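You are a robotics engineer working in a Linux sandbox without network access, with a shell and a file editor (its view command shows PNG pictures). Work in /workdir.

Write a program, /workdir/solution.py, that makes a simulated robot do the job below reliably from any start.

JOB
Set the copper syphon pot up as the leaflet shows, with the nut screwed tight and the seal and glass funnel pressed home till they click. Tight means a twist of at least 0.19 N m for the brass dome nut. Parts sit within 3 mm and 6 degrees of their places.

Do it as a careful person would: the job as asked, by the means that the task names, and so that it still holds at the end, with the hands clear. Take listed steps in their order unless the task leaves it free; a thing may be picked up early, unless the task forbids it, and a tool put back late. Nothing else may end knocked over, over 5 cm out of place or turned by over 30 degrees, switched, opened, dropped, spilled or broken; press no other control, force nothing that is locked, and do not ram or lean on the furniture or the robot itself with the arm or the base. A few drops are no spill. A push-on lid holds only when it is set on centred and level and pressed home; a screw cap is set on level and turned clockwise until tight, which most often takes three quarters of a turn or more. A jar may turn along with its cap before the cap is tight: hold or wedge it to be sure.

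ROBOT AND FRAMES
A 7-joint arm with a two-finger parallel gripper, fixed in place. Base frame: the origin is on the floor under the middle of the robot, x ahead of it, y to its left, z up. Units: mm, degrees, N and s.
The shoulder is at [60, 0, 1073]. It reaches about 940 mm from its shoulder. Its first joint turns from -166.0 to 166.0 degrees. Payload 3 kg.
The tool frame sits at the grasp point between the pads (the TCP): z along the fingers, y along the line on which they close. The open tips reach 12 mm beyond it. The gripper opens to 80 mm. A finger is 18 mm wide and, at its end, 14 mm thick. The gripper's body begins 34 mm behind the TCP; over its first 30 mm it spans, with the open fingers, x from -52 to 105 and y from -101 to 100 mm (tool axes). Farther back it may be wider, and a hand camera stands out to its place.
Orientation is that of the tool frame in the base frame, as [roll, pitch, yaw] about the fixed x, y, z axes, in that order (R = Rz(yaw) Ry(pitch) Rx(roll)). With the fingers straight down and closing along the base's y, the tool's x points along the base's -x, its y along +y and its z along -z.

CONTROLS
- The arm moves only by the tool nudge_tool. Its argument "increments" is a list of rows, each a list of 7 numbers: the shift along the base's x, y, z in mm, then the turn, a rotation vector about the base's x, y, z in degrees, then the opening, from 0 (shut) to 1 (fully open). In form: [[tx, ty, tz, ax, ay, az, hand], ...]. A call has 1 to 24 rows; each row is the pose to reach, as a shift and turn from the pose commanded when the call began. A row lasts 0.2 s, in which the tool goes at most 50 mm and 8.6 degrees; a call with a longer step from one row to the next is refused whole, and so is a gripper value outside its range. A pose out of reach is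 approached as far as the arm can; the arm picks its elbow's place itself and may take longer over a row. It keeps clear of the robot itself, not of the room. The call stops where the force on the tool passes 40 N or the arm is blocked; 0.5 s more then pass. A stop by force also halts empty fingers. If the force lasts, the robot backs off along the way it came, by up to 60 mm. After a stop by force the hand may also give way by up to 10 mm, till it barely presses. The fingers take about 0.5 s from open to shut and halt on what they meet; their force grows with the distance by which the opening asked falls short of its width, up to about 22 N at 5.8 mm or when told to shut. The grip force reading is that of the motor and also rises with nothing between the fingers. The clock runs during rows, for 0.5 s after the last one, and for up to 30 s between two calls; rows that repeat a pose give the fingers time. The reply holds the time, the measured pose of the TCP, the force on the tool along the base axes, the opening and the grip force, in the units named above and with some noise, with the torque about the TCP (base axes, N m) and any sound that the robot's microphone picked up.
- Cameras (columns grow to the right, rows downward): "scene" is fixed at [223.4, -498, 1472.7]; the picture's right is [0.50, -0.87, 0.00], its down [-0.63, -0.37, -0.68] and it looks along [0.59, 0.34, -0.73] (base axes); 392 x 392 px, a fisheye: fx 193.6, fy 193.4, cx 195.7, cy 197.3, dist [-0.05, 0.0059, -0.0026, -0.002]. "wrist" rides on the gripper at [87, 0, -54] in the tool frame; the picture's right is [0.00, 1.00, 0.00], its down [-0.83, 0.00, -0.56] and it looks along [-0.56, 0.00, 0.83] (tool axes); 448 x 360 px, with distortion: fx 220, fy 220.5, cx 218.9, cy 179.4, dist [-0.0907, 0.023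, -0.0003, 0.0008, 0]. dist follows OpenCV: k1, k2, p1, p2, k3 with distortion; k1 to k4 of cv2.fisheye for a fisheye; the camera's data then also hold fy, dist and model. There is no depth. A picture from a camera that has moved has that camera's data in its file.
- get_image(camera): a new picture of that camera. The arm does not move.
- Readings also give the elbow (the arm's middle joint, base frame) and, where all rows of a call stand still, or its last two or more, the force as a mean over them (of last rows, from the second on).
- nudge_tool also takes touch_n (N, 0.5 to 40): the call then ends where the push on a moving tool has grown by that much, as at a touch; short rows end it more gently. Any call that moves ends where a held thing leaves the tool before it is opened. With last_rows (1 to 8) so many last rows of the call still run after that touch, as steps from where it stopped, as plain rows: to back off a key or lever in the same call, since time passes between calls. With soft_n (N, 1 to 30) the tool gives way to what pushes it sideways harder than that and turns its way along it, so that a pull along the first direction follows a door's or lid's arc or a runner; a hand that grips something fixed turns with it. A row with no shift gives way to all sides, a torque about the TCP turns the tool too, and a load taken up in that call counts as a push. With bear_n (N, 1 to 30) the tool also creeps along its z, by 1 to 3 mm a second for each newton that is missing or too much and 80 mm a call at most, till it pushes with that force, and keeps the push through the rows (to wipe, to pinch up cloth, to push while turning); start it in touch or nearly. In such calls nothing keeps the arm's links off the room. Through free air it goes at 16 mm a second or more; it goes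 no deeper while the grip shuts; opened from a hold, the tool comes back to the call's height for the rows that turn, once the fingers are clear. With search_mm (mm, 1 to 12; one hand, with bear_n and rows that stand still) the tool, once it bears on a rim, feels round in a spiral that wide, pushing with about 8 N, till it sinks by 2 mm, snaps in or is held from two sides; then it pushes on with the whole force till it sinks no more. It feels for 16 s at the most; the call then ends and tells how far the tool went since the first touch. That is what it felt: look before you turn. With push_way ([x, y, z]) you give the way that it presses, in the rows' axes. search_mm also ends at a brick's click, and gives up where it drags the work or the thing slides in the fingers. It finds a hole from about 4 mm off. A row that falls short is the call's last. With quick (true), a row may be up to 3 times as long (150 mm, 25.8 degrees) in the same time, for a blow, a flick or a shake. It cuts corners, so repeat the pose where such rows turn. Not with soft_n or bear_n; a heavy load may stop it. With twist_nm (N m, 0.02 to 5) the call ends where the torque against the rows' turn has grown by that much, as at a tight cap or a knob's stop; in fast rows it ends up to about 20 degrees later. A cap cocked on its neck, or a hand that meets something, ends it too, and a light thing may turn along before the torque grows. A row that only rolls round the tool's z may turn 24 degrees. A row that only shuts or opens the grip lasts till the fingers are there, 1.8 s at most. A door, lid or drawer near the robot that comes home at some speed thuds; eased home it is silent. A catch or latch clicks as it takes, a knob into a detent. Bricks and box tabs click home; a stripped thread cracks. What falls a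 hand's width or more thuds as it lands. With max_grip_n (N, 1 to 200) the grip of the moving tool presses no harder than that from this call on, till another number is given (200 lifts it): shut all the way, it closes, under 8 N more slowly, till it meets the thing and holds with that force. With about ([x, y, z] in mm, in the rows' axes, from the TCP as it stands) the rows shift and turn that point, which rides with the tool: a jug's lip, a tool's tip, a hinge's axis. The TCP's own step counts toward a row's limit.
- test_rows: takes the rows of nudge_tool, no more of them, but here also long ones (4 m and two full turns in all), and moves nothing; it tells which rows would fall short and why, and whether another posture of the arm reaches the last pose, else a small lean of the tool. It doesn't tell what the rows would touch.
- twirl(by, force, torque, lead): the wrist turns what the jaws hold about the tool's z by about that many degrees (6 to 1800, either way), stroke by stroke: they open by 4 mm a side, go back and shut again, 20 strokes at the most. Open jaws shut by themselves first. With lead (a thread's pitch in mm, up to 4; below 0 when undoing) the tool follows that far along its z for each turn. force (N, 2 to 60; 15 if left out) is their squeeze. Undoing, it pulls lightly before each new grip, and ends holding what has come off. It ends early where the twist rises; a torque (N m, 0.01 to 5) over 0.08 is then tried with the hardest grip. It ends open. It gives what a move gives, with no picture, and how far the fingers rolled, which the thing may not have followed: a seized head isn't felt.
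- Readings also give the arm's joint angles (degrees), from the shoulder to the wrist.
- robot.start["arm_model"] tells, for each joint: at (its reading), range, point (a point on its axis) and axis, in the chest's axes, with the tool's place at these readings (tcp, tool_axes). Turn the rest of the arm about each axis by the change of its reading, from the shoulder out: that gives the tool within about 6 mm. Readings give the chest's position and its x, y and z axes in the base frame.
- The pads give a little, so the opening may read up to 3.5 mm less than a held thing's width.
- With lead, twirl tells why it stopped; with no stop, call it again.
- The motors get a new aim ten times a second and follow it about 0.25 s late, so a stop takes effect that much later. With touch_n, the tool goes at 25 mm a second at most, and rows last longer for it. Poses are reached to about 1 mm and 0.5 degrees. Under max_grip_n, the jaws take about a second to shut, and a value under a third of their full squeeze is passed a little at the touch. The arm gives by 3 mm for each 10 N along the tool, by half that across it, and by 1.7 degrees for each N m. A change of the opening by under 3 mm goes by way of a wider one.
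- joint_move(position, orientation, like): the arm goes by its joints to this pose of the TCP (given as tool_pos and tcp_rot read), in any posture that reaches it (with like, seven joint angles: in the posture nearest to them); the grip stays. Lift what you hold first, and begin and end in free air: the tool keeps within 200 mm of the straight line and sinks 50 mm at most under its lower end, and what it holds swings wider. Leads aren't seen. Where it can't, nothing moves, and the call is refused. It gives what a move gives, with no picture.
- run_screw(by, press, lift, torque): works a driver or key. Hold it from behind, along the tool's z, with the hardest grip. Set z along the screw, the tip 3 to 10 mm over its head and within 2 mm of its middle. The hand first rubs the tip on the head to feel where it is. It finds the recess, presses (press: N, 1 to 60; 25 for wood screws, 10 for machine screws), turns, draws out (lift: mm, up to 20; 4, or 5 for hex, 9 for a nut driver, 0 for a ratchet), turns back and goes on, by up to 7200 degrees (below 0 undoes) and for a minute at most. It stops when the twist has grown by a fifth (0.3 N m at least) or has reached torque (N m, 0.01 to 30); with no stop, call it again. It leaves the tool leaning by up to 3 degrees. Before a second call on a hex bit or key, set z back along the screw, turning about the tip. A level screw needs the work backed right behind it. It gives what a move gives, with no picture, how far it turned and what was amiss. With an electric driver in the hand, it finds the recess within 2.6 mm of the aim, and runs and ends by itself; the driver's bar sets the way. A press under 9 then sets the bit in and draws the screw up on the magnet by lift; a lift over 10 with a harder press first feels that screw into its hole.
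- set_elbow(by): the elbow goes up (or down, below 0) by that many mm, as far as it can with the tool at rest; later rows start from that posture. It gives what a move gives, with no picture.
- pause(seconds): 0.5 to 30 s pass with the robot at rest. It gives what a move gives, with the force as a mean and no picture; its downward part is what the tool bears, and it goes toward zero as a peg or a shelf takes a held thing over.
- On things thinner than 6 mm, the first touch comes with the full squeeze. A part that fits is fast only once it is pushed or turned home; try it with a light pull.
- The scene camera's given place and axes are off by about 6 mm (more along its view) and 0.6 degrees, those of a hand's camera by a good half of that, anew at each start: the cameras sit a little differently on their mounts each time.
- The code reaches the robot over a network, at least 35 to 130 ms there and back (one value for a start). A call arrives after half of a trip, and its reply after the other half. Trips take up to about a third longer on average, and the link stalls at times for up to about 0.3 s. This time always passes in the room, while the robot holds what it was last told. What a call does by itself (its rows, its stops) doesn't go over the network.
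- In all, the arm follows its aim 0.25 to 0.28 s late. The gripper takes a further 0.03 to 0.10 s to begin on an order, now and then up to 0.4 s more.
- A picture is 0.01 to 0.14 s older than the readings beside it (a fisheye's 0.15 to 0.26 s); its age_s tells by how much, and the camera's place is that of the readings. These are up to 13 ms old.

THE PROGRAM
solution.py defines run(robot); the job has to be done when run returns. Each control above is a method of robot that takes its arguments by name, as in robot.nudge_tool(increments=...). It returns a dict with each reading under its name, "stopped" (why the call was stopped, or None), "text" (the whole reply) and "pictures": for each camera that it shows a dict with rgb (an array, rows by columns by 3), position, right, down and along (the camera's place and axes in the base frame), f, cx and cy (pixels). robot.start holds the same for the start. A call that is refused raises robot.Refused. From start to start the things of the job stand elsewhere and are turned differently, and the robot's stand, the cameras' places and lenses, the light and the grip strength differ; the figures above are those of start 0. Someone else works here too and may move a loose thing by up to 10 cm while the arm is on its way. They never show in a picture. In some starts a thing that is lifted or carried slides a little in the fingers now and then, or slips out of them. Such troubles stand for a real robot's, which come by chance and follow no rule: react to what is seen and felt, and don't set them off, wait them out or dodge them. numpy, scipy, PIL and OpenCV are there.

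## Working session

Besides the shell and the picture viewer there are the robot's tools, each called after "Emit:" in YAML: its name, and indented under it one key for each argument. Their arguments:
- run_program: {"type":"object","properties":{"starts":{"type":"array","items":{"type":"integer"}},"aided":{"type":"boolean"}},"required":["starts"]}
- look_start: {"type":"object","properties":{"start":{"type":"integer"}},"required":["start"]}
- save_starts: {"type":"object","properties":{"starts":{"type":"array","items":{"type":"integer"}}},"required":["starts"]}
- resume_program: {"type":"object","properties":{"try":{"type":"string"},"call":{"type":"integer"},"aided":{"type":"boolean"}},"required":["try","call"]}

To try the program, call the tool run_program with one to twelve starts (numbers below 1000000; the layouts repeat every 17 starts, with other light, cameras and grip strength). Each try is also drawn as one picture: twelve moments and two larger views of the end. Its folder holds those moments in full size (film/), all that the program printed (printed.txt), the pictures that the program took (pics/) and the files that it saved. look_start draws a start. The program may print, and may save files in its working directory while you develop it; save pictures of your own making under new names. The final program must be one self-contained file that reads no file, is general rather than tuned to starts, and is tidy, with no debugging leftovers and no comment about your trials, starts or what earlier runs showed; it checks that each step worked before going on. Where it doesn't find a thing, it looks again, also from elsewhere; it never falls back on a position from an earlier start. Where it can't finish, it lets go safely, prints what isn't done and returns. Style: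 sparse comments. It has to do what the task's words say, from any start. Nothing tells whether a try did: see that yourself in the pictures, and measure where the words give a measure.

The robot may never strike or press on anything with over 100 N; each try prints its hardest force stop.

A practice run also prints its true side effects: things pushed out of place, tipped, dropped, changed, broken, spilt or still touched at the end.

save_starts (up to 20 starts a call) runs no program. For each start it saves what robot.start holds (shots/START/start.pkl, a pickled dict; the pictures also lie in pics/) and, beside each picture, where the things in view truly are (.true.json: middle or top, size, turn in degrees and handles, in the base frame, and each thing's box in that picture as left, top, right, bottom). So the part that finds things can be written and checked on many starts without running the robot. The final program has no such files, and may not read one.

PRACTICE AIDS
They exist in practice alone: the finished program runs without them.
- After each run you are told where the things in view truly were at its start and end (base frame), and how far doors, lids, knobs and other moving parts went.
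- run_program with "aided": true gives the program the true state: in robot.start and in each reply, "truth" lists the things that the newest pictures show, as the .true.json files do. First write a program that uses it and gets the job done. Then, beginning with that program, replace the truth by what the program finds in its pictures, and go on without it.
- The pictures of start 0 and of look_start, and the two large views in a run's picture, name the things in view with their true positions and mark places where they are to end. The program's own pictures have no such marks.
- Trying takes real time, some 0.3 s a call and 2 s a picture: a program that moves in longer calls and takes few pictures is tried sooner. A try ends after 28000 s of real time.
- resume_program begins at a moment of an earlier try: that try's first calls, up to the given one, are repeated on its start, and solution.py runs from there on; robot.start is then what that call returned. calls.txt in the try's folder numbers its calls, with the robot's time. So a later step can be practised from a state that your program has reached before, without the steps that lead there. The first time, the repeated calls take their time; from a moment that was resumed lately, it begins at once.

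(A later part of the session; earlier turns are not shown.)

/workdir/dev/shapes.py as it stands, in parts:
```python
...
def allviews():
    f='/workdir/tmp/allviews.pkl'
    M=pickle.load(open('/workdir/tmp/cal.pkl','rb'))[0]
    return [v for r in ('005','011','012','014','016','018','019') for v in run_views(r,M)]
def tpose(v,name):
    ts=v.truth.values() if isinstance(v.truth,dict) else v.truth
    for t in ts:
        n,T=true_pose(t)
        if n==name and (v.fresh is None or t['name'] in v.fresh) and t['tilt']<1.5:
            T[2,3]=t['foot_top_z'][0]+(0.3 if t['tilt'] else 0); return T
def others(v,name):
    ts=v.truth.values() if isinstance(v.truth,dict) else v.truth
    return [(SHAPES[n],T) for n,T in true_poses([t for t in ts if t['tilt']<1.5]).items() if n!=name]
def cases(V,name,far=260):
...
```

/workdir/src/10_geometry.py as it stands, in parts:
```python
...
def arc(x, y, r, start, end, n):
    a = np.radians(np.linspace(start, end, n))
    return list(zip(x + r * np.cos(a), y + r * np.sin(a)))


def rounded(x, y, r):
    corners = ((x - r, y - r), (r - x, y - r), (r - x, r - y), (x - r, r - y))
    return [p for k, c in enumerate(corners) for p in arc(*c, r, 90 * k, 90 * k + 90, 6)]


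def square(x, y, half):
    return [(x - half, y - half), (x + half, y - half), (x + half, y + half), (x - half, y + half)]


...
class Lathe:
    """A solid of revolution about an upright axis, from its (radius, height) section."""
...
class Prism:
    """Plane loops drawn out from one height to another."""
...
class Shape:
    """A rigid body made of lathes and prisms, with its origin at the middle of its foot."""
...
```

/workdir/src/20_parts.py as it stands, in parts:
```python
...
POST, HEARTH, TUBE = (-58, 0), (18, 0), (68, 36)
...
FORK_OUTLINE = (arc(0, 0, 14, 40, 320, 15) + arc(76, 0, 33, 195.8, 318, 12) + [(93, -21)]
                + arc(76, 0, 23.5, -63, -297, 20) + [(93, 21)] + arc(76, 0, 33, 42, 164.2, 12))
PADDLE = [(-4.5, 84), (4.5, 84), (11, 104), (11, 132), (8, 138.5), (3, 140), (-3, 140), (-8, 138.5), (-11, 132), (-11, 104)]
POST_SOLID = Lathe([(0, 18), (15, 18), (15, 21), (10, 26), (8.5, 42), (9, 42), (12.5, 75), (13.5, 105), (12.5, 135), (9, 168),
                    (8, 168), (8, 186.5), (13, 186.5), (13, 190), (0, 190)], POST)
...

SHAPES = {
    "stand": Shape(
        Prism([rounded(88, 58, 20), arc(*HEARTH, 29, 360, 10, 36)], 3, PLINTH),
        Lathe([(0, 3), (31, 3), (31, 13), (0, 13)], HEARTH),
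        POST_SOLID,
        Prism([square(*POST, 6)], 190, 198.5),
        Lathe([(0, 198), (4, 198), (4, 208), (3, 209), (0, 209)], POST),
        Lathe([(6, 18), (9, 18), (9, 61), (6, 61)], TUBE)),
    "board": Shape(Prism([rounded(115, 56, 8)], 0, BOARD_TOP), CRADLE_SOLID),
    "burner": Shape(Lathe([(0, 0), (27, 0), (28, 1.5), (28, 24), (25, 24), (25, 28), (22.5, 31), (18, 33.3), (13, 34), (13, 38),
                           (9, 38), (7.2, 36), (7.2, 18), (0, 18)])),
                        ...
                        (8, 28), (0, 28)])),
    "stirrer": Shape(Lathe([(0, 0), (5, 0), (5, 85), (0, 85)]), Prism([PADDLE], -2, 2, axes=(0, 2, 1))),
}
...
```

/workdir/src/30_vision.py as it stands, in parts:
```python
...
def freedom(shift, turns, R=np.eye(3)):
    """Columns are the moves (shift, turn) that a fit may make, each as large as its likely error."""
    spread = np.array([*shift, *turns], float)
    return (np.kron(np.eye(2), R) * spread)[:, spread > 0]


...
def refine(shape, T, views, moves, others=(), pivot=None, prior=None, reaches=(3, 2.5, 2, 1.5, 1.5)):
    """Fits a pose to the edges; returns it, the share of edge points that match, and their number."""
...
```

View /workdir/tmp/s.png

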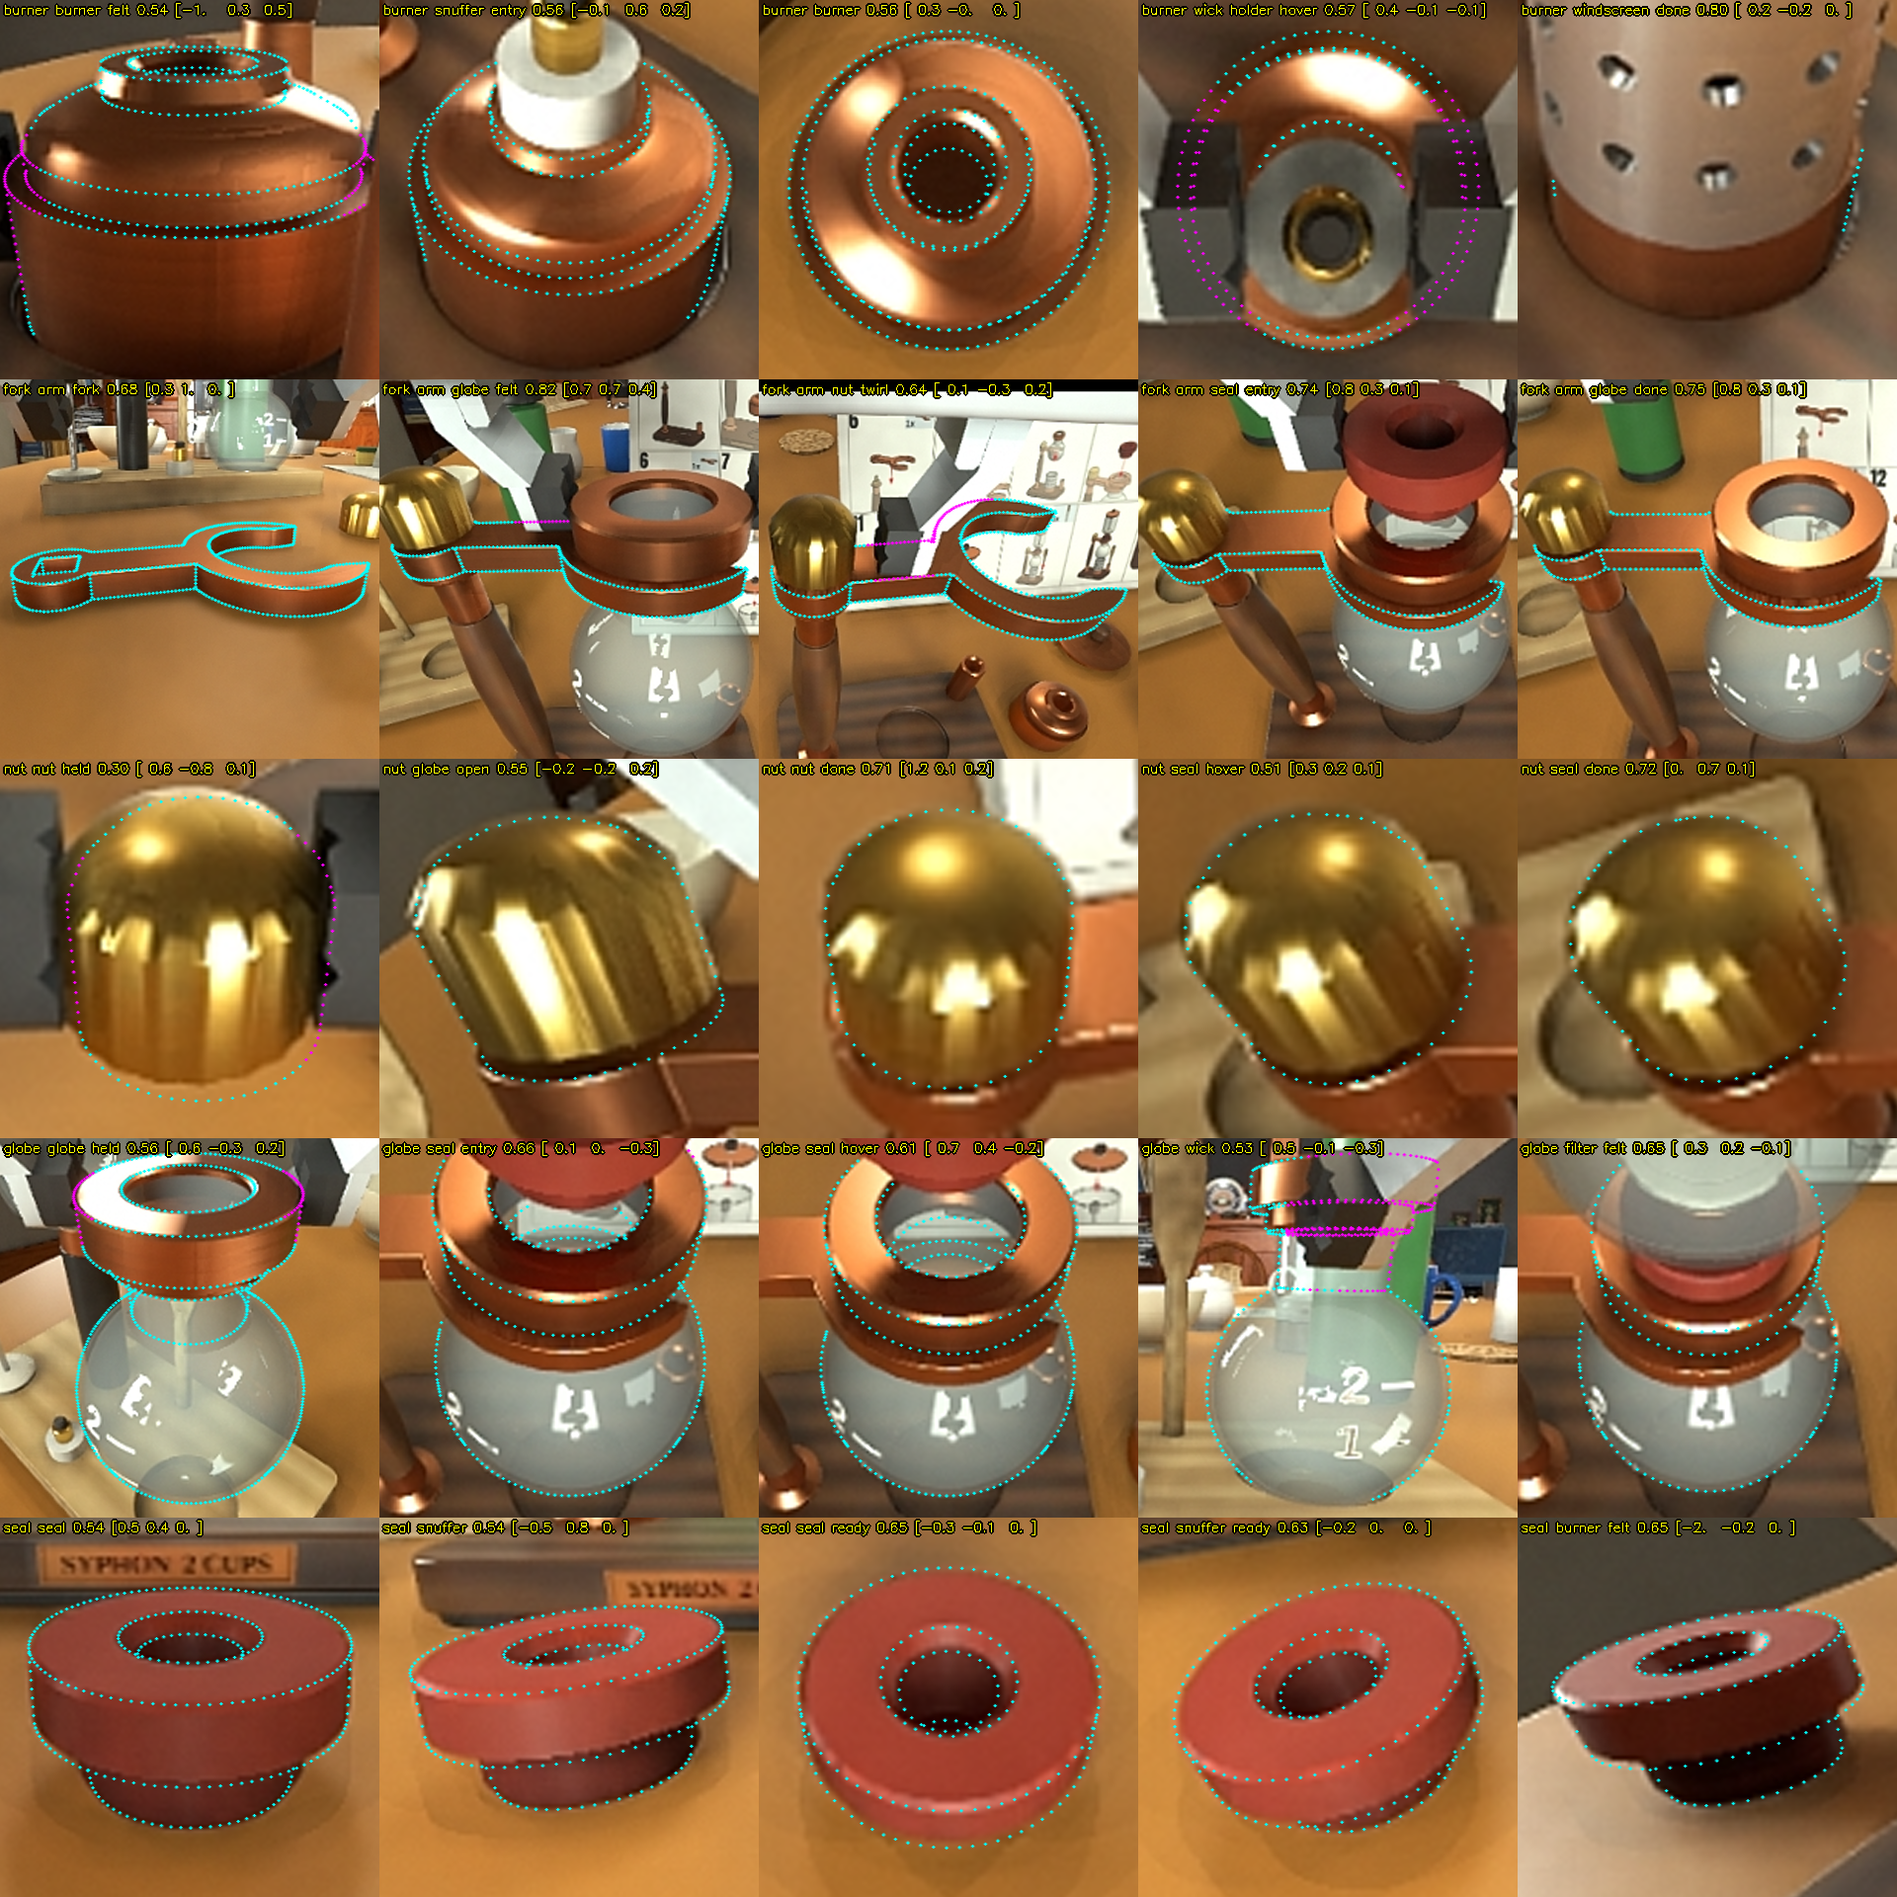

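```bash
cd /workdir; python3 - <<'E'
s=open('src/20_parts.py').read()
i=s.index('    "burner"'); j=s.index('    "stirrer": Shape')
s=s[:i]+'''    "burner": Shape(Lathe([(0, 0), (26.8, 0), (28, 1.2), (28, 24), (24.4, 24), (24.4, 29), (23.4, 31.4), (18.2, 33.8),
                           (13.2, 34.6), (13.2, 38.2), (8.6, 38.2), (7.5, 36.5), (7.5, 18), (0, 18)])),
    "wick holder": Shape(Lathe([(0, 0), (6.5, 0), (6.5, 14), (11, 14), (11, 24.1), (5.4, 24.1), (5.4, 33.7), (3.7, 33.7),
                                (3.7, 38.5), (0, 38.5)])),
    "snuffer": Shape(Lathe([(0, 0), (9.9, 0), (9.9, 18), (8.8, 20.2), (6.7, 22), (3, 22.8), (0, 23)])),
    "windscreen": Shape(Lathe([(25.4, 0), (28.1, 0), (28.1, 54), (25.4, 54)])),
    "fork arm": Shape(Prism([FORK_OUTLINE, square(0, 0, 6.7)[::-1]], 0, 9)),
    "nut": Shape(Lathe([(0, 0), (10.7, 0), (13, 2.4), (13, 14.5), (12.1, 16.9), (9.3, 20.2), (4.6, 21.9), (0, 22)])),
    "globe": Shape(
        Lathe([(0, 0)] + arc(0, 39, 39.8, -75, 62, 14) + [(18.3, 93), (0, 93)], glass=True),
        Lathe([(16.8, 93.5), (22.2, 93.5), (22.2, 100.5), (27.8, 100.5), (27.8, 112), (16.8, 112)])),
    "seal": Shape(Lathe([(7.6, 0), (13.7, 0), (16, 11), (20.7, 11), (20.7, 20.1), (9.6, 20.1), (7.6, 17.8)])),
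    "funnel": Shape(
        Lathe([(0, 0), (6.7, 0), (6.7, 98), (0, 98)], glass=True),
        Lathe([(7, 98), (12.8, 98), (12.8, 107), (7, 107)]),
        Lathe([(7, 107), (12, 107), (22, 110), (30, 116), (34, 124), (35.9, 135), (35.9, 210.3), (33.6, 210.3), (33.6, 134),
               (32, 125), (27.5, 118.5), (21, 113), (7, 109)], glass=True)),
    "filter": Shape(Lathe([(0, 0), (3, 0), (3, 16), (18.7, 16), (18.7, 19), (2.4, 21), (2.4, 80.8), (6.7, 80.8), (6.7, 94.5),
                           (0, 94.5)])),
    "lid": Shape(Lathe([(0, 0), (31, 0), (31, 7.3), (37.4, 7.3), (37.4, 9.8), (25.2, 13.1), (10, 15), (4.8, 16), (4.8, 17.6),
                        (8.3, 17.6), (8.3, 27.3), (0, 27.3)])),
'''+s[j:]
open('src/20_parts.py','w').write(s)
E
sed -i "s/if t\['tilt'\]<1.5\])/if t.get('tilt',9)<1.5])/; s/and t\['tilt'\]<1.5:/and t.get('tilt',9)<1.5:/" dev/shapes.py
python3 dev/tune.py stirrer stand board filter && python3 dev/shapes.py 5 stand funnel filter stirrer && echo OK
```

```text
stirrer 20 q 0.63 pose [ 0.12 -0.07  0.06] [0.17 0.18 0.07]
    [(0.0, 0.0), (5.0, 0.0), (5.0, 85.1), (0.0, 85.1)]
stand 40 q 0.63 pose [-0.05 -0.01  0.  ] [0.29 0.31 0.  ]
    [(0.0, 3.0), (31.0, 3.0), (31.0, 13.0), (0.0, 13.0)]
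    [(0.0, 20.3), (15.9, 20.3), (15.9, 21.0), (9.9, 26.2), (8.1, 44.3), (8.3, 44.3), (11.6, 75.6), (12.4, 105.0), (12.0, 134.3), (8.7, 167.2), (8.1, 167.2), (8.1, 187.1), (12.8, 187.1), (12.8, 190.0), (0.0, 190.0)]
    [(0.0, 198.3), (3.8, 198.3), (3.8, 207.9), (2.9, 209.4), (0.0, 209.4)]
    [(7.1, 18.0), (9.3, 18.0), (9.3, 60.1), (7.1, 60.1)]
board 24 q 0.76 pose [0.12 0.34 0.  ] [0.17 0.15 0.  ]
    [(8.1, 20.3), (13.6, 20.3), (13.6, 120.6), (8.1, 120.6)]
filter 10 q 0.7 pose [0.   0.09 0.02] [0.21 0.3  0.06]
    [(0.0, 0.0), (3.0, 0.0), (3.0, 16.7), (18.7, 16.7), (18.7, 19.0), (2.4, 21.2), (2.4, 81.4), (6.8, 81.4), (6.8, 94.1), (0.0, 94.1)]
stand 62
funnel 13
filter 10
stirrer 14
OK
```

View /workdir/tmp/s.png

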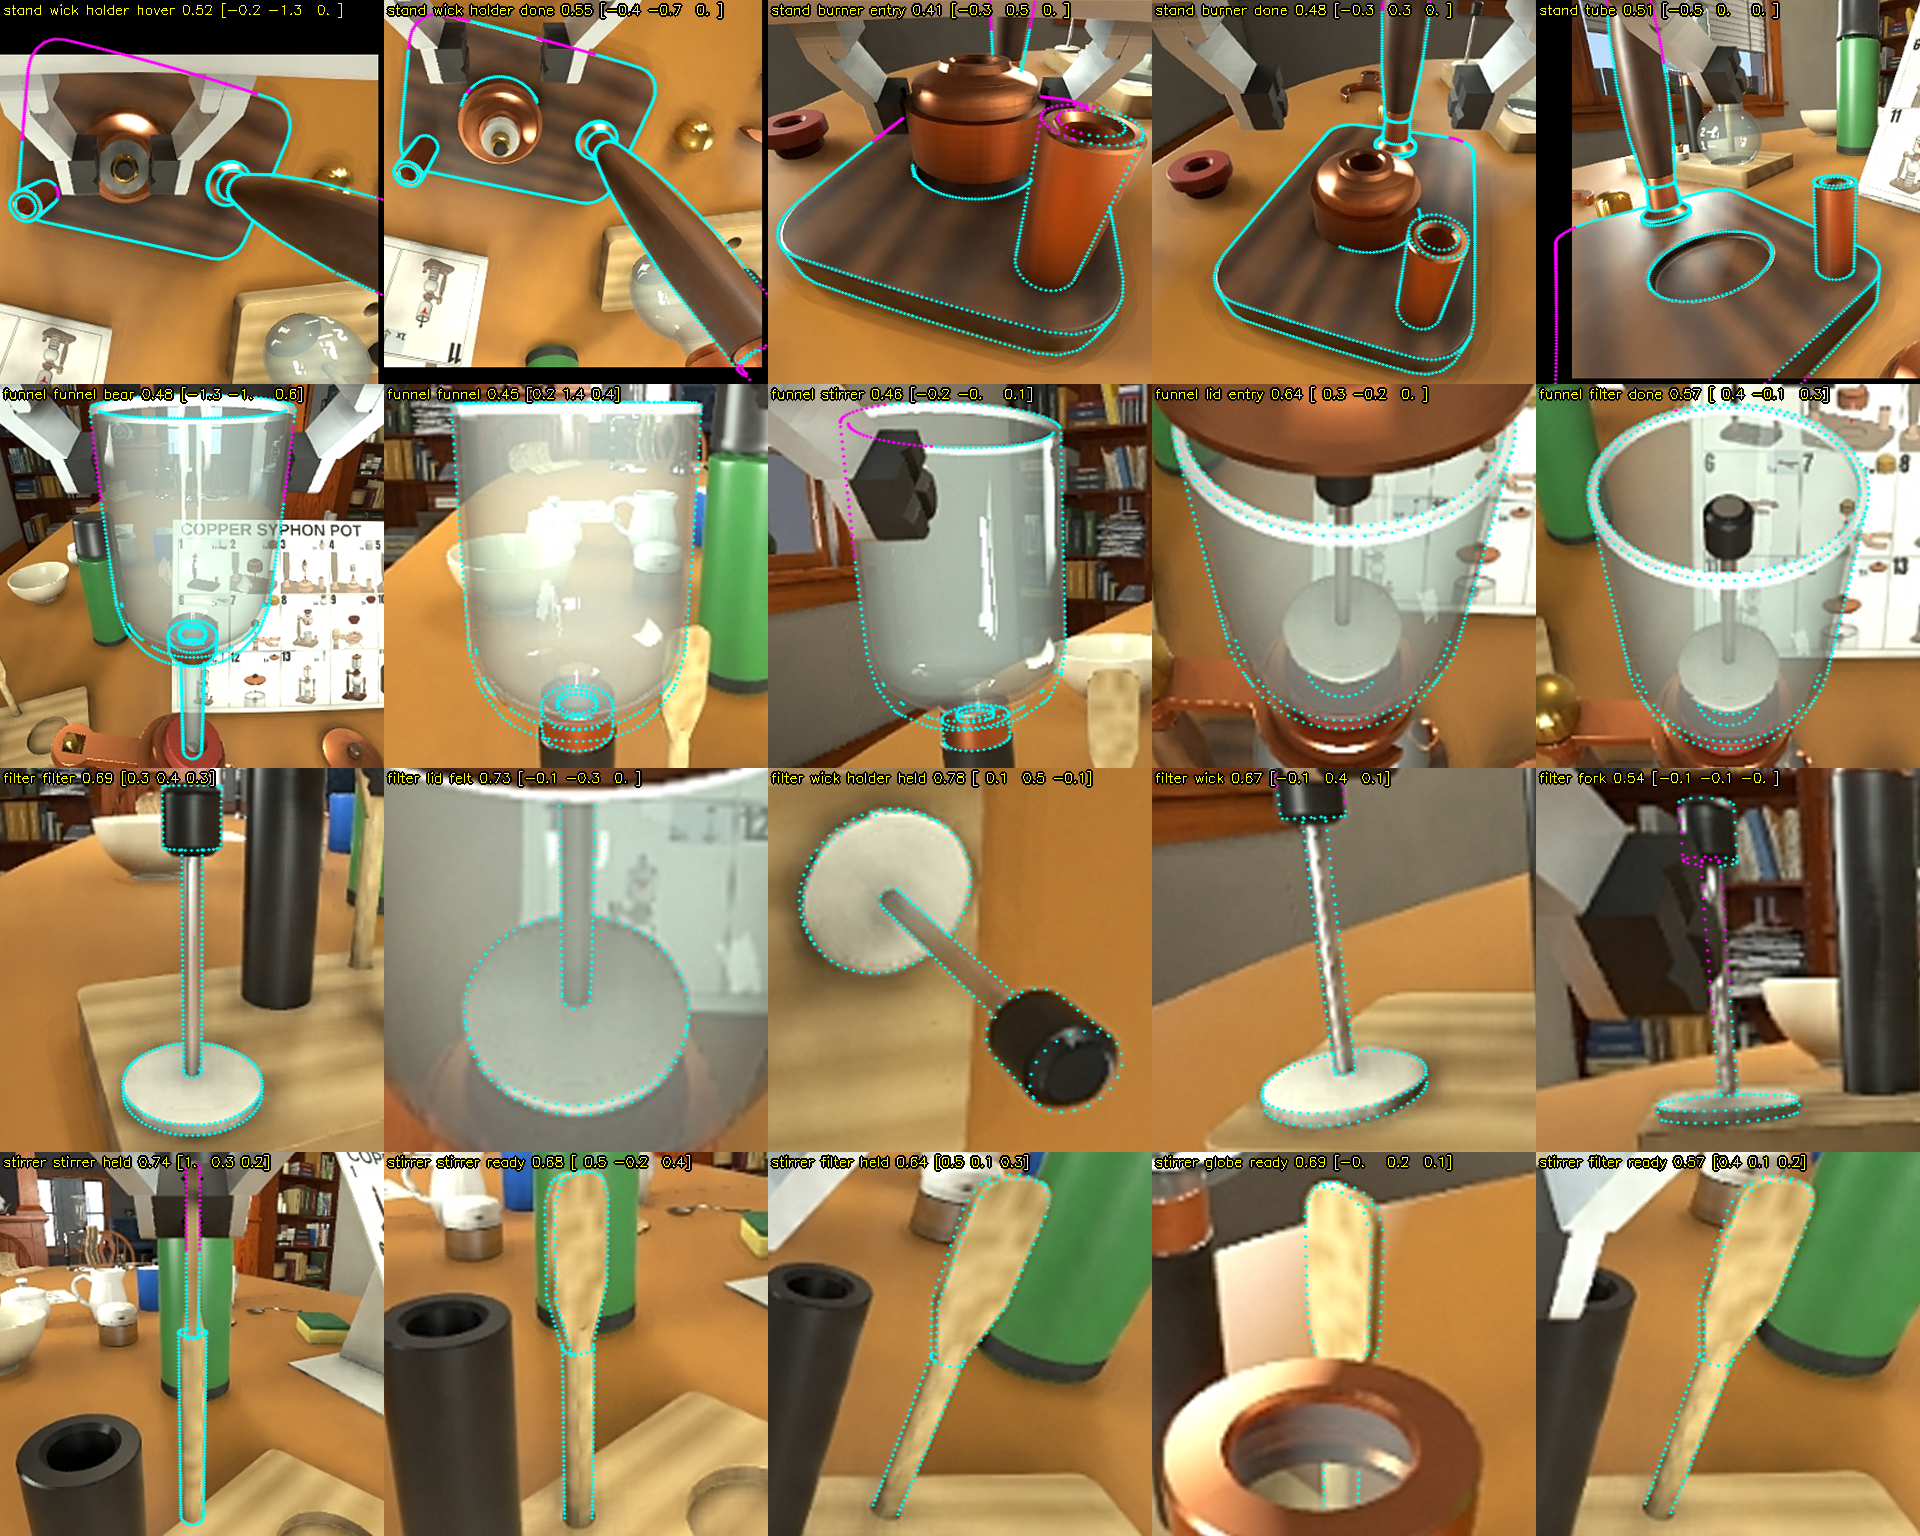

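```bash
cd /workdir; python3 - <<'E'
s=open('src/20_parts.py').read()
i=s.index('POST_SOLID ='); j=s.index('SHAPES =')
s=s[:i]+'''POST_SOLID = Lathe([(0, 18), (15.5, 18), (15.5, 21), (10, 26), (8.2, 44), (11.6, 75), (12.4, 105), (12, 134), (8.1, 168),
                    (8.1, 187), (12.8, 187), (12.8, 190), (0, 190)], POST)
CRADLE_SOLID = Lathe([(8, 20), (13.5, 20), (13.5, 120), (8, 120)], (-40, 20))

'''+s[j:]
s=s.replace("Lathe([(0, 198), (4, 198), (4, 208), (3, 209), (0, 209)], POST)","Lathe([(0, 198), (3.9, 198), (3.9, 208), (2.9, 209.2), (0, 209.2)], POST)").replace("Lathe([(6, 18), (9, 18), (9, 61), (6, 61)], TUBE)","Lathe([(7, 18), (9.3, 18), (9.3, 60), (7, 60)], TUBE)")
s=s.replace("(3, 16), (18.7, 16), (18.7, 19), (2.4, 21), (2.4, 80.8), (6.7, 80.8), (6.7, 94.5),\n                           (0, 94.5)","(3, 16.5), (18.7, 16.5), (18.7, 19), (2.4, 21), (2.4, 81.3), (6.7, 81.3), (6.7, 93),\n                           (5.2, 95), (0, 95)")
open('src/20_parts.py','w').write(s)
E
cat > tmp/c.py <<'E'
exec(open('/workdir/dev/shapes.py').read().split("if __name__")[0])
V=allviews()
def score(name,C,sh):
    out=[]
    for v,T,o in C:
        F=refine(sh,T,[v],freedom((1,1,0 if abs(T[2,3]-750)<.1 else .3),(0,0,1)),o,reaches=(2,1.5,1.5)); out.append(F[1])
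    return round(np.mean(out),3)
C=[(v,T,others(v,'stand')) for v,T in cases(V,'stand',330)[::3]]; S=SHAPES['stand'].solids
def st(top=18,r=29,low=3,x=88,y=58,c=20,sq=6,h=198.5): return Shape(Prism([rounded(x,y,c),arc(*HEARTH,r,360,10,36)],low,top),S[1],S[2],Prism([square(*POST,sq)],190,h),*S[4:])
for k,vals in dict(top=(17,17.5,18,18.5,19),r=(29,29.5,30,30.5,31),low=(0,1,2,3,4),x=(87,87.5,88),y=(57,57.5,58),c=(18,20,22,24),sq=(5.5,6,6.3),h=(197.5,198,198.5,199)).items(): print(k,[(a,float(score('stand',C,st(**{k:a})))) for a in vals])
C=[(v,T,others(v,'fork arm')) for v,T in cases(V,'fork arm',260)]
def fk(hub=14,w=9,R=33,r=23.5,h=9,hole=6.7,tip=93): 
    a,b=np.degrees(np.arcsin(w/hub)),np.degrees(np.arcsin(w/R))
    return Shape(Prism([arc(0,0,hub,a,360-a,15)+arc(76,0,R,180+b,318,12)+[(tip,-21)]+arc(76,0,r,-63,-297,20)+[(tip,21)]+arc(76,0,R,42,180-b,12),square(0,0,hole)[::-1]],0,h))
for k,vals in dict(hub=(13.6,14,14.4),w=(8.6,9,9.4),R=(32.6,33,33.4),r=(23,23.5,24,24.5),h=(8.5,9,9.5),hole=(6.3,6.7,7.1,7.5),tip=(91,93,95)).items(): print(k,[(a,float(score('fork arm',C,fk(**{k:a})))) for a in vals])
E
time python3 tmp/c.py
```

```text
top [(17, 0.618), (17.5, 0.623), (18, 0.612), (18.5, 0.587), (19, 0.566)]
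r [(29, 0.612), (29.5, 0.619), (30, 0.618), (30.5, 0.602), (31, 0.58)]
low [(0, 0.608), (1, 0.613), (2, 0.61), (3, 0.612), (4, 0.622)]
x [(87, 0.623), (87.5, 0.628), (88, 0.612)]
y [(57, 0.644), (57.5, 0.626), (58, 0.612)]
c [(18, 0.594), (20, 0.612), (22, 0.63), (24, 0.632)]
sq [(5.5, 0.614), (6, 0.612), (6.3, 0.612)]
h [(197.5, 0.612), (198, 0.612), (198.5, 0.612), (199, 0.612)]
hub [(13.6, 0.695), (14, 0.689), (14.4, 0.665)]
w [(8.6, 0.673), (9, 0.689), (9.4, 0.677)]
R [(32.6, 0.703), (33, 0.689), (33.4, 0.646)]
r [(23, 0.672), (23.5, 0.689), (24, 0.704), (24.5, 0.694)]
h [(8.5, 0.69), (9, 0.689), (9.5, 0.653)]
hole [(6.3, 0.692), (6.7, 0.689), (7.1, 0.684), (7.5, 0.68)]
tip [(91, 0.688), (93, 0.689), (95, 0.69)]
real	1m42.700s
user	1m33.712s
sys	0m8.891s
```

```bash
cd /workdir && ls src dev && wc -l src/* dev/*.py && cat src/10_geometry.py src/20_parts.py
```

```text
dev:
ba.py
base.py
e1.py
e2.py
e3.py
e4.py
e5.py
geo.py
kin.py
lay.py
load.py
log.py
p.sh
rect.py
shapes.py
show.py
tune.py

src:
10_geometry.py
20_parts.py
30_vision.py
35_calibration.py
40_body.py
50_arm.py
60_bench.py
70_job.py
  248 src/10_geometry.py
   48 src/20_parts.py
  147 src/30_vision.py
   54 src/35_calibration.py
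  109 src/40_body.py
   76 src/50_arm.py
  104 src/60_bench.py
  128 src/70_job.py
   52 dev/ba.py
   68 dev/base.py
   26 dev/e1.py
   21 dev/e2.py
   71 dev/e3.py
   17 dev/e4.py
   11 dev/e5.py
   16 dev/geo.py
   30 dev/kin.py
   11 dev/lay.py
   42 dev/load.py
   35 dev/log.py
   38 dev/rect.py
   38 dev/shapes.py
   10 dev/show.py
   45 dev/tune.py
 1445 total
"""Assembles the copper syphon pot in the order of its leaflet.

Parts are found by matching the edges of their shapes to hand-camera pictures.
Poses are 4 x 4 matrices in the base frame; units are mm, degrees and N.
"""
import itertools

import cv2
import numpy as np
from scipy.optimize import least_squares
from scipy.spatial.transform import Rotation

UP = np.array([0.0, 0.0, 1.0])


# ---------------------------------------------------------------- geometry

def norm(v):
    return np.linalg.norm(v, axis=-1)


def unit(v):
    v = np.asarray(v, float)
    return v / np.maximum(norm(v), 1e-9)[..., None]


def turn(x=0.0, y=0.0, z=0.0):
    return Rotation.from_rotvec([x, y, z], degrees=True).as_matrix()


def rotvec(R):
    return Rotation.from_matrix(R).as_rotvec(degrees=True)


def pose(p=(0, 0, 0), R=None):
    T = np.eye(4)
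    T[:3, 3] = p
    if R is not None:
        T[:3, :3] = R
    return T


def inv(T):
    return pose(-T[:3, :3].T @ T[:3, 3], T[:3, :3].T)


def apply(T, points):
    return np.asarray(points, float) @ T[:3, :3].T + T[:3, 3]


def shifted(T, d):
    return pose(T[:3, 3] + d, T[:3, :3])


def raised(T, height):
    return shifted(T, UP * height)


def blend(A, B, s):
    R = turn(*(s * rotvec(B[:3, :3] @ A[:3, :3].T))) @ A[:3, :3]
    return pose(A[:3, 3] + s * (B[:3, 3] - A[:3, 3]), R)


def apart(A, B):
    return norm(A[:3, 3] - B[:3, 3]), norm(rotvec(A[:3, :3] @ B[:3, :3].T))


def heading(v):
    return np.degrees(np.arctan2(v[1], v[0]))


def wrap(angle, period=360.0):
    return (angle + period / 2) % period - period / 2


def tilt(T):
    return np.degrees(np.arccos(np.clip(T[2, 2], -1, 1)))


def arc(x, y, r, start, end, n):
    a = np.radians(np.linspace(start, end, n))
    return list(zip(x + r * np.cos(a), y + r * np.sin(a)))


def rounded(x, y, r):
    corners = ((x - r, y - r), (r - x, y - r), (r - x, r - y), (x - r, r - y))
    return [p for k, c in enumerate(corners) for p in arc(*c, r, 90 * k, 90 * k + 90, 6)]


def square(x, y, half):
    return [(x - half, y - half), (x + half, y - half), (x + half, y + half), (x - half, y + half)]


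def subdivide(lengths, step):
    """Evenly spaced samples on several stretches: the stretch of each and the fraction along it."""
    count = np.maximum(1, np.round(np.asarray(lengths) / step).astype(int))
    index = np.repeat(np.arange(len(count)), count)
    return index, (np.arange(len(index)) - (np.cumsum(count) - count)[index] + 0.5) / count[index]


class Outline:
    """Closed plane loops, with the material on their left, and their signed distance."""
    RES = 4

    def __init__(self, loops):
        loops = [np.array(loop, float) for loop in loops]
        self.a = np.vstack(loops)
        self.d = np.vstack([np.roll(loop, -1, 0) - loop for loop in loops])
        self.n = unit(self.d[:, ::-1] * [1, -1])
        self.n_before = np.vstack([unit((loop - np.roll(loop, 1, 0))[:, ::-1] * [1, -1]) for loop in loops])
        self.crease = (self.n * self.n_before).sum(1) < 0.8
        self.lo, self.hi = self.a.min(0) - 12, self.a.max(0) + 12
        solid = np.zeros((np.ceil((self.hi - self.lo) * self.RES).astype(int) + 2)[::-1], np.uint8)
        cv2.fillPoly(solid, [np.round((loop - self.lo) * self.RES * 16).astype(np.int32) for loop in loops], 1, shift=4)
        outside, inside = (cv2.distanceTransform(m, cv2.DIST_L2, 5) for m in (1 - solid, solid))
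        self.table = (outside - np.maximum(inside - 1, 0)) / self.RES

    def distance(self, a, b):
        ca, cb = np.clip(a, self.lo[0], self.hi[0]), np.clip(b, self.lo[1], self.hi[1])
        d = self.table[((cb - self.lo[1]) * self.RES + 0.5).astype(int), ((ca - self.lo[0]) * self.RES + 0.5).astype(int)]
        return d + 0.8 * np.hypot(a - ca, b - cb)


class Lathe:
    """A solid of revolution about an upright axis, from its (radius, height) section."""

    def __init__(self, section, at=(0, 0), glass=False):
        self.at, self.glass = np.array([*at, 0.0]), glass
        self.outline = Outline([section])
        mirrored = [(-r, z) for r, z in section[-2:0:-1]] if section[0][0] == 0 else []
        self.section = Outline([list(section) + mirrored])
        r, z = self.outline.a.T
        self.box = self.at + [[-r.max(), -r.max(), z.min()], [r.max(), r.max(), z.max()]]

    def distance(self, P):
        return self.section.distance(np.hypot(P[:, 0] - self.at[0], P[:, 1] - self.at[1]), P[:, 2])

    def place(self, rz, angle):
        return self.at + np.c_[rz[:, 0] * np.cos(angle), rz[:, 0] * np.sin(angle), rz[:, 1]]

    def skin(self, step):
        o = self.outline
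        k, s = subdivide(norm(o.d), step)
        rz = np.vstack([o.a[k] + s[:, None] * o.d[k], o.a])
        k, s = subdivide(2 * np.pi * rz[:, 0], step)
        return self.place(rz[k], 2 * np.pi * s)

    def edges(self, eye, step):
        o, e = self.outline, eye - self.at
        reach, bearing = np.hypot(e[0], e[1]) + 1e-6, np.arctan2(e[1], e[0])
        k, s = subdivide(2 * np.pi * o.a[:, 0], step)
        angle = 2 * np.pi * s
        sight = np.c_[reach * np.cos(angle - bearing), np.full(len(k), e[2])] - o.a[k]
        front, before = (sight * o.n[k]).sum(1) > 0, (sight * o.n_before[k]).sum(1) > 0
        keep = ((front != before) | (o.crease[k] & front)) & (o.a[k, 0] > 0)
        angle = angle[keep]
        points = [self.place(o.a[k[keep]], angle)]
        tangents = [np.c_[-np.sin(angle), np.cos(angle), 0 * angle]]
        k, s = subdivide(norm(o.d), step)
        rz = o.a[k] + s[:, None] * o.d[k]
        cosine = (rz[:, 0] - o.n[k, 1] * (e[2] - rz[:, 1]) / (o.n[k, 0] + 1e-9)) / reach
        keep = (abs(cosine) < 1) & (o.n[k, 0] > 0)
        for side in (1, -1):
            angle = bearing + side * np.arccos(cosine[keep])
            points.append(self.place(rz[keep], angle))
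            tangents.append(self.place(unit(o.d[k[keep]]), angle) - self.at)
        return np.vstack(points), np.vstack(tangents)


class Prism:
    """Plane loops drawn out from one height to another."""
    glass = False

    def __init__(self, loops, low, high, axes=(0, 1, 2)):
        self.outline, self.low, self.high = Outline(loops), low, high
        self.frame = np.eye(3)[list(axes)]
        self.box = np.c_[[self.outline.a.min(0), self.outline.a.max(0)], [low, high]] @ self.frame

    def distance(self, P):
        a, b, c = (P @ self.frame.T).T
        flat, high = self.outline.distance(a, b), np.maximum(self.low - c, c - self.high)
        return np.hypot(np.maximum(flat, 0), np.maximum(high, 0)) + np.minimum(np.maximum(flat, high), 0)

    def skin(self, step):
        o = self.outline
        k, s = subdivide(norm(o.d), step)
        rim = np.vstack([o.a[k] + s[:, None] * o.d[k], o.a])
        grid = np.mgrid[o.lo[0]:o.hi[0]:step, o.lo[1]:o.hi[1]:step].reshape(2, -1).T
        face = grid[o.distance(*grid.T) < 0]
        levels = np.linspace(self.low, self.high, int((self.high - self.low) / step) + 2)
        layers = [(rim, z) for z in levels] + [(face, self.low), (face, self.high)]
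        return np.vstack([np.c_[p, np.full(len(p), z)] for p, z in layers]) @ self.frame

    def edges(self, eye, step):
        o, e = self.outline, self.frame @ eye
        k, s = subdivide(norm(o.d), step)
        rim, along = o.a[k] + s[:, None] * o.d[k], np.c_[unit(o.d[k]), 0 * s]
        facing = ((e[:2] - rim) * o.n[k]).sum(1) > 0
        points, tangents = [], []
        for z, open_face in ((self.low, e[2] < self.low), (self.high, e[2] > self.high)):
            keep = facing | open_face
            points.append(np.c_[rim[keep], np.full(keep.sum(), z)])
            tangents.append(along[keep])
        front, before = ((e[:2] - o.a) * o.n).sum(1) > 0, ((e[:2] - o.a) * o.n_before).sum(1) > 0
        corners = o.a[(front != before) | (o.crease & front)]
        k, s = subdivide(np.full(len(corners), self.high - self.low), step)
        points.append(np.c_[corners[k], self.low + s * (self.high - self.low)])
        tangents.append(np.tile(UP, (len(k), 1)))
        return np.vstack(points) @ self.frame, np.vstack(tangents) @ self.frame


class Shape:
    """A rigid body made of lathes and prisms, with its origin at the middle of its foot."""

    def __init__(self, *solids):
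        self.solids = solids
        corners = np.vstack([s.box for s in solids])
        self.lo, self.hi = corners.min(0), corners.max(0)
        self.middle, self.radius = (self.lo + self.hi) / 2, norm(self.hi - self.lo) / 2
        self.round = all(isinstance(s, Lathe) for s in solids)
        skin = np.vstack([s.skin(7) for s in solids])
        self.skin = skin[self.distance(skin) > -1]

    def distance(self, P, opaque=False):
        d = np.full(len(P), 1e3)
        for solid in self.solids:
            if not (opaque and solid.glass):
                d = np.minimum(d, solid.distance(P))
        return d

    def hides(self, P, eye, margin):
        """Which points are behind this body, as seen from the eye."""
        way, far = unit(eye - P), norm(eye - P)
        slabs = (np.array([self.lo - 2, self.hi + 2])[:, None] - P) / (way + 1e-9)
        t, end = np.maximum(slabs.min(0).max(1), 1.0), np.minimum(slabs.max(0).min(1), far)
        hidden, live = np.zeros(len(P), bool), np.flatnonzero(t < end)
        while len(live):
            d = self.distance(P[live] + t[live, None] * way[live], opaque=True)
            hidden[live[d < margin]] = True
            t[live] += np.maximum(d, 1.5)
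            live = live[(d >= margin) & (t[live] < end[live])]
        return hidden

    def edges(self, eye, step):
        P, D = (np.vstack(part) for part in zip(*(s.edges(eye, step) for s in self.solids)))
        keep = ~self.hides(P, eye, -0.3)
        return P[keep], D[keep]


# ---------------------------------------------------------------- the parts

TABLE_HEIGHT = 750.0
POST, HEARTH, TUBE = (-58, 0), (18, 0), (68, 36)
PLINTH, BOARD_TOP = 18.0, 20.0
FORK_OUTLINE = (arc(0, 0, 14, 40, 320, 15) + arc(76, 0, 33, 195.8, 318, 12) + [(93, -21)]
                + arc(76, 0, 23.5, -63, -297, 20) + [(93, 21)] + arc(76, 0, 33, 42, 164.2, 12))
PADDLE = [(-4.5, 84), (4.5, 84), (11, 104), (11, 132), (8, 138.5), (3, 140), (-3, 140), (-8, 138.5), (-11, 132), (-11, 104)]
POST_SOLID = Lathe([(0, 18), (15.5, 18), (15.5, 21), (10, 26), (8.2, 44), (11.6, 75), (12.4, 105), (12, 134), (8.1, 168),
                    (8.1, 187), (12.8, 187), (12.8, 190), (0, 190)], POST)
CRADLE_SOLID = Lathe([(8, 20), (13.5, 20), (13.5, 120), (8, 120)], (-40, 20))

SHAPES = {
    "stand": Shape(
        Prism([rounded(88, 58, 20), arc(*HEARTH, 29, 360, 10, 36)], 3, PLINTH),
        Lathe([(0, 3), (31, 3), (31, 13), (0, 13)], HEARTH),
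        POST_SOLID,
        Prism([square(*POST, 6)], 190, 198.5),
        Lathe([(0, 198), (3.9, 198), (3.9, 208), (2.9, 209.2), (0, 209.2)], POST),
        Lathe([(7, 18), (9.3, 18), (9.3, 60), (7, 60)], TUBE)),
    "board": Shape(Prism([rounded(115, 56, 8)], 0, BOARD_TOP), CRADLE_SOLID),
    "burner": Shape(Lathe([(0, 0), (26.8, 0), (28, 1.2), (28, 24), (24.4, 24), (24.4, 29), (23.4, 31.4), (18.2, 33.8),
                           (13.2, 34.6), (13.2, 38.2), (8.6, 38.2), (7.5, 36.5), (7.5, 18), (0, 18)])),
    "wick holder": Shape(Lathe([(0, 0), (6.5, 0), (6.5, 14), (11, 14), (11, 24.1), (5.4, 24.1), (5.4, 33.7), (3.7, 33.7),
                                (3.7, 38.5), (0, 38.5)])),
    "snuffer": Shape(Lathe([(0, 0), (9.9, 0), (9.9, 18), (8.8, 20.2), (6.7, 22), (3, 22.8), (0, 23)])),
    "windscreen": Shape(Lathe([(25.4, 0), (28.1, 0), (28.1, 54), (25.4, 54)])),
    "fork arm": Shape(Prism([FORK_OUTLINE, square(0, 0, 6.7)[::-1]], 0, 9)),
    "nut": Shape(Lathe([(0, 0), (10.7, 0), (13, 2.4), (13, 14.5), (12.1, 16.9), (9.3, 20.2), (4.6, 21.9), (0, 22)])),
    "globe": Shape(
        Lathe([(0, 0)] + arc(0, 39, 39.8, -75, 62, 14) + [(18.3, 93), (0, 93)], glass=True),
        Lathe([(16.8, 93.5), (22.2, 93.5), (22.2, 100.5), (27.8, 100.5), (27.8, 112), (16.8, 112)])),
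    "seal": Shape(Lathe([(7.6, 0), (13.7, 0), (16, 11), (20.7, 11), (20.7, 20.1), (9.6, 20.1), (7.6, 17.8)])),
    "funnel": Shape(
        Lathe([(0, 0), (6.7, 0), (6.7, 98), (0, 98)], glass=True),
        Lathe([(7, 98), (12.8, 98), (12.8, 107), (7, 107)]),
        Lathe([(7, 107), (12, 107), (22, 110), (30, 116), (34, 124), (35.9, 135), (35.9, 210.3), (33.6, 210.3), (33.6, 134),
               (32, 125), (27.5, 118.5), (21, 113), (7, 109)], glass=True)),
    "filter": Shape(Lathe([(0, 0), (3, 0), (3, 16.5), (18.7, 16.5), (18.7, 19), (2.4, 21), (2.4, 81.3), (6.7, 81.3), (6.7, 93),
                           (5.2, 95), (0, 95)])),
    "lid": Shape(Lathe([(0, 0), (31, 0), (31, 7.3), (37.4, 7.3), (37.4, 9.8), (25.2, 13.1), (10, 15), (4.8, 16), (4.8, 17.6),
                        (8.3, 17.6), (8.3, 27.3), (0, 27.3)])),
    "stirrer": Shape(Lathe([(0, 0), (5, 0), (5, 85), (0, 85)]), Prism([PADDLE], -2, 2, axes=(0, 2, 1))),
}
ON_BOARD = {"wick holder": (-14, -34, 6), "globe": (60, -12, 12), "funnel": (-40, 20, 22), "filter": (-92, -28, 5),
            "stirrer": (14, 36, 3)}
```

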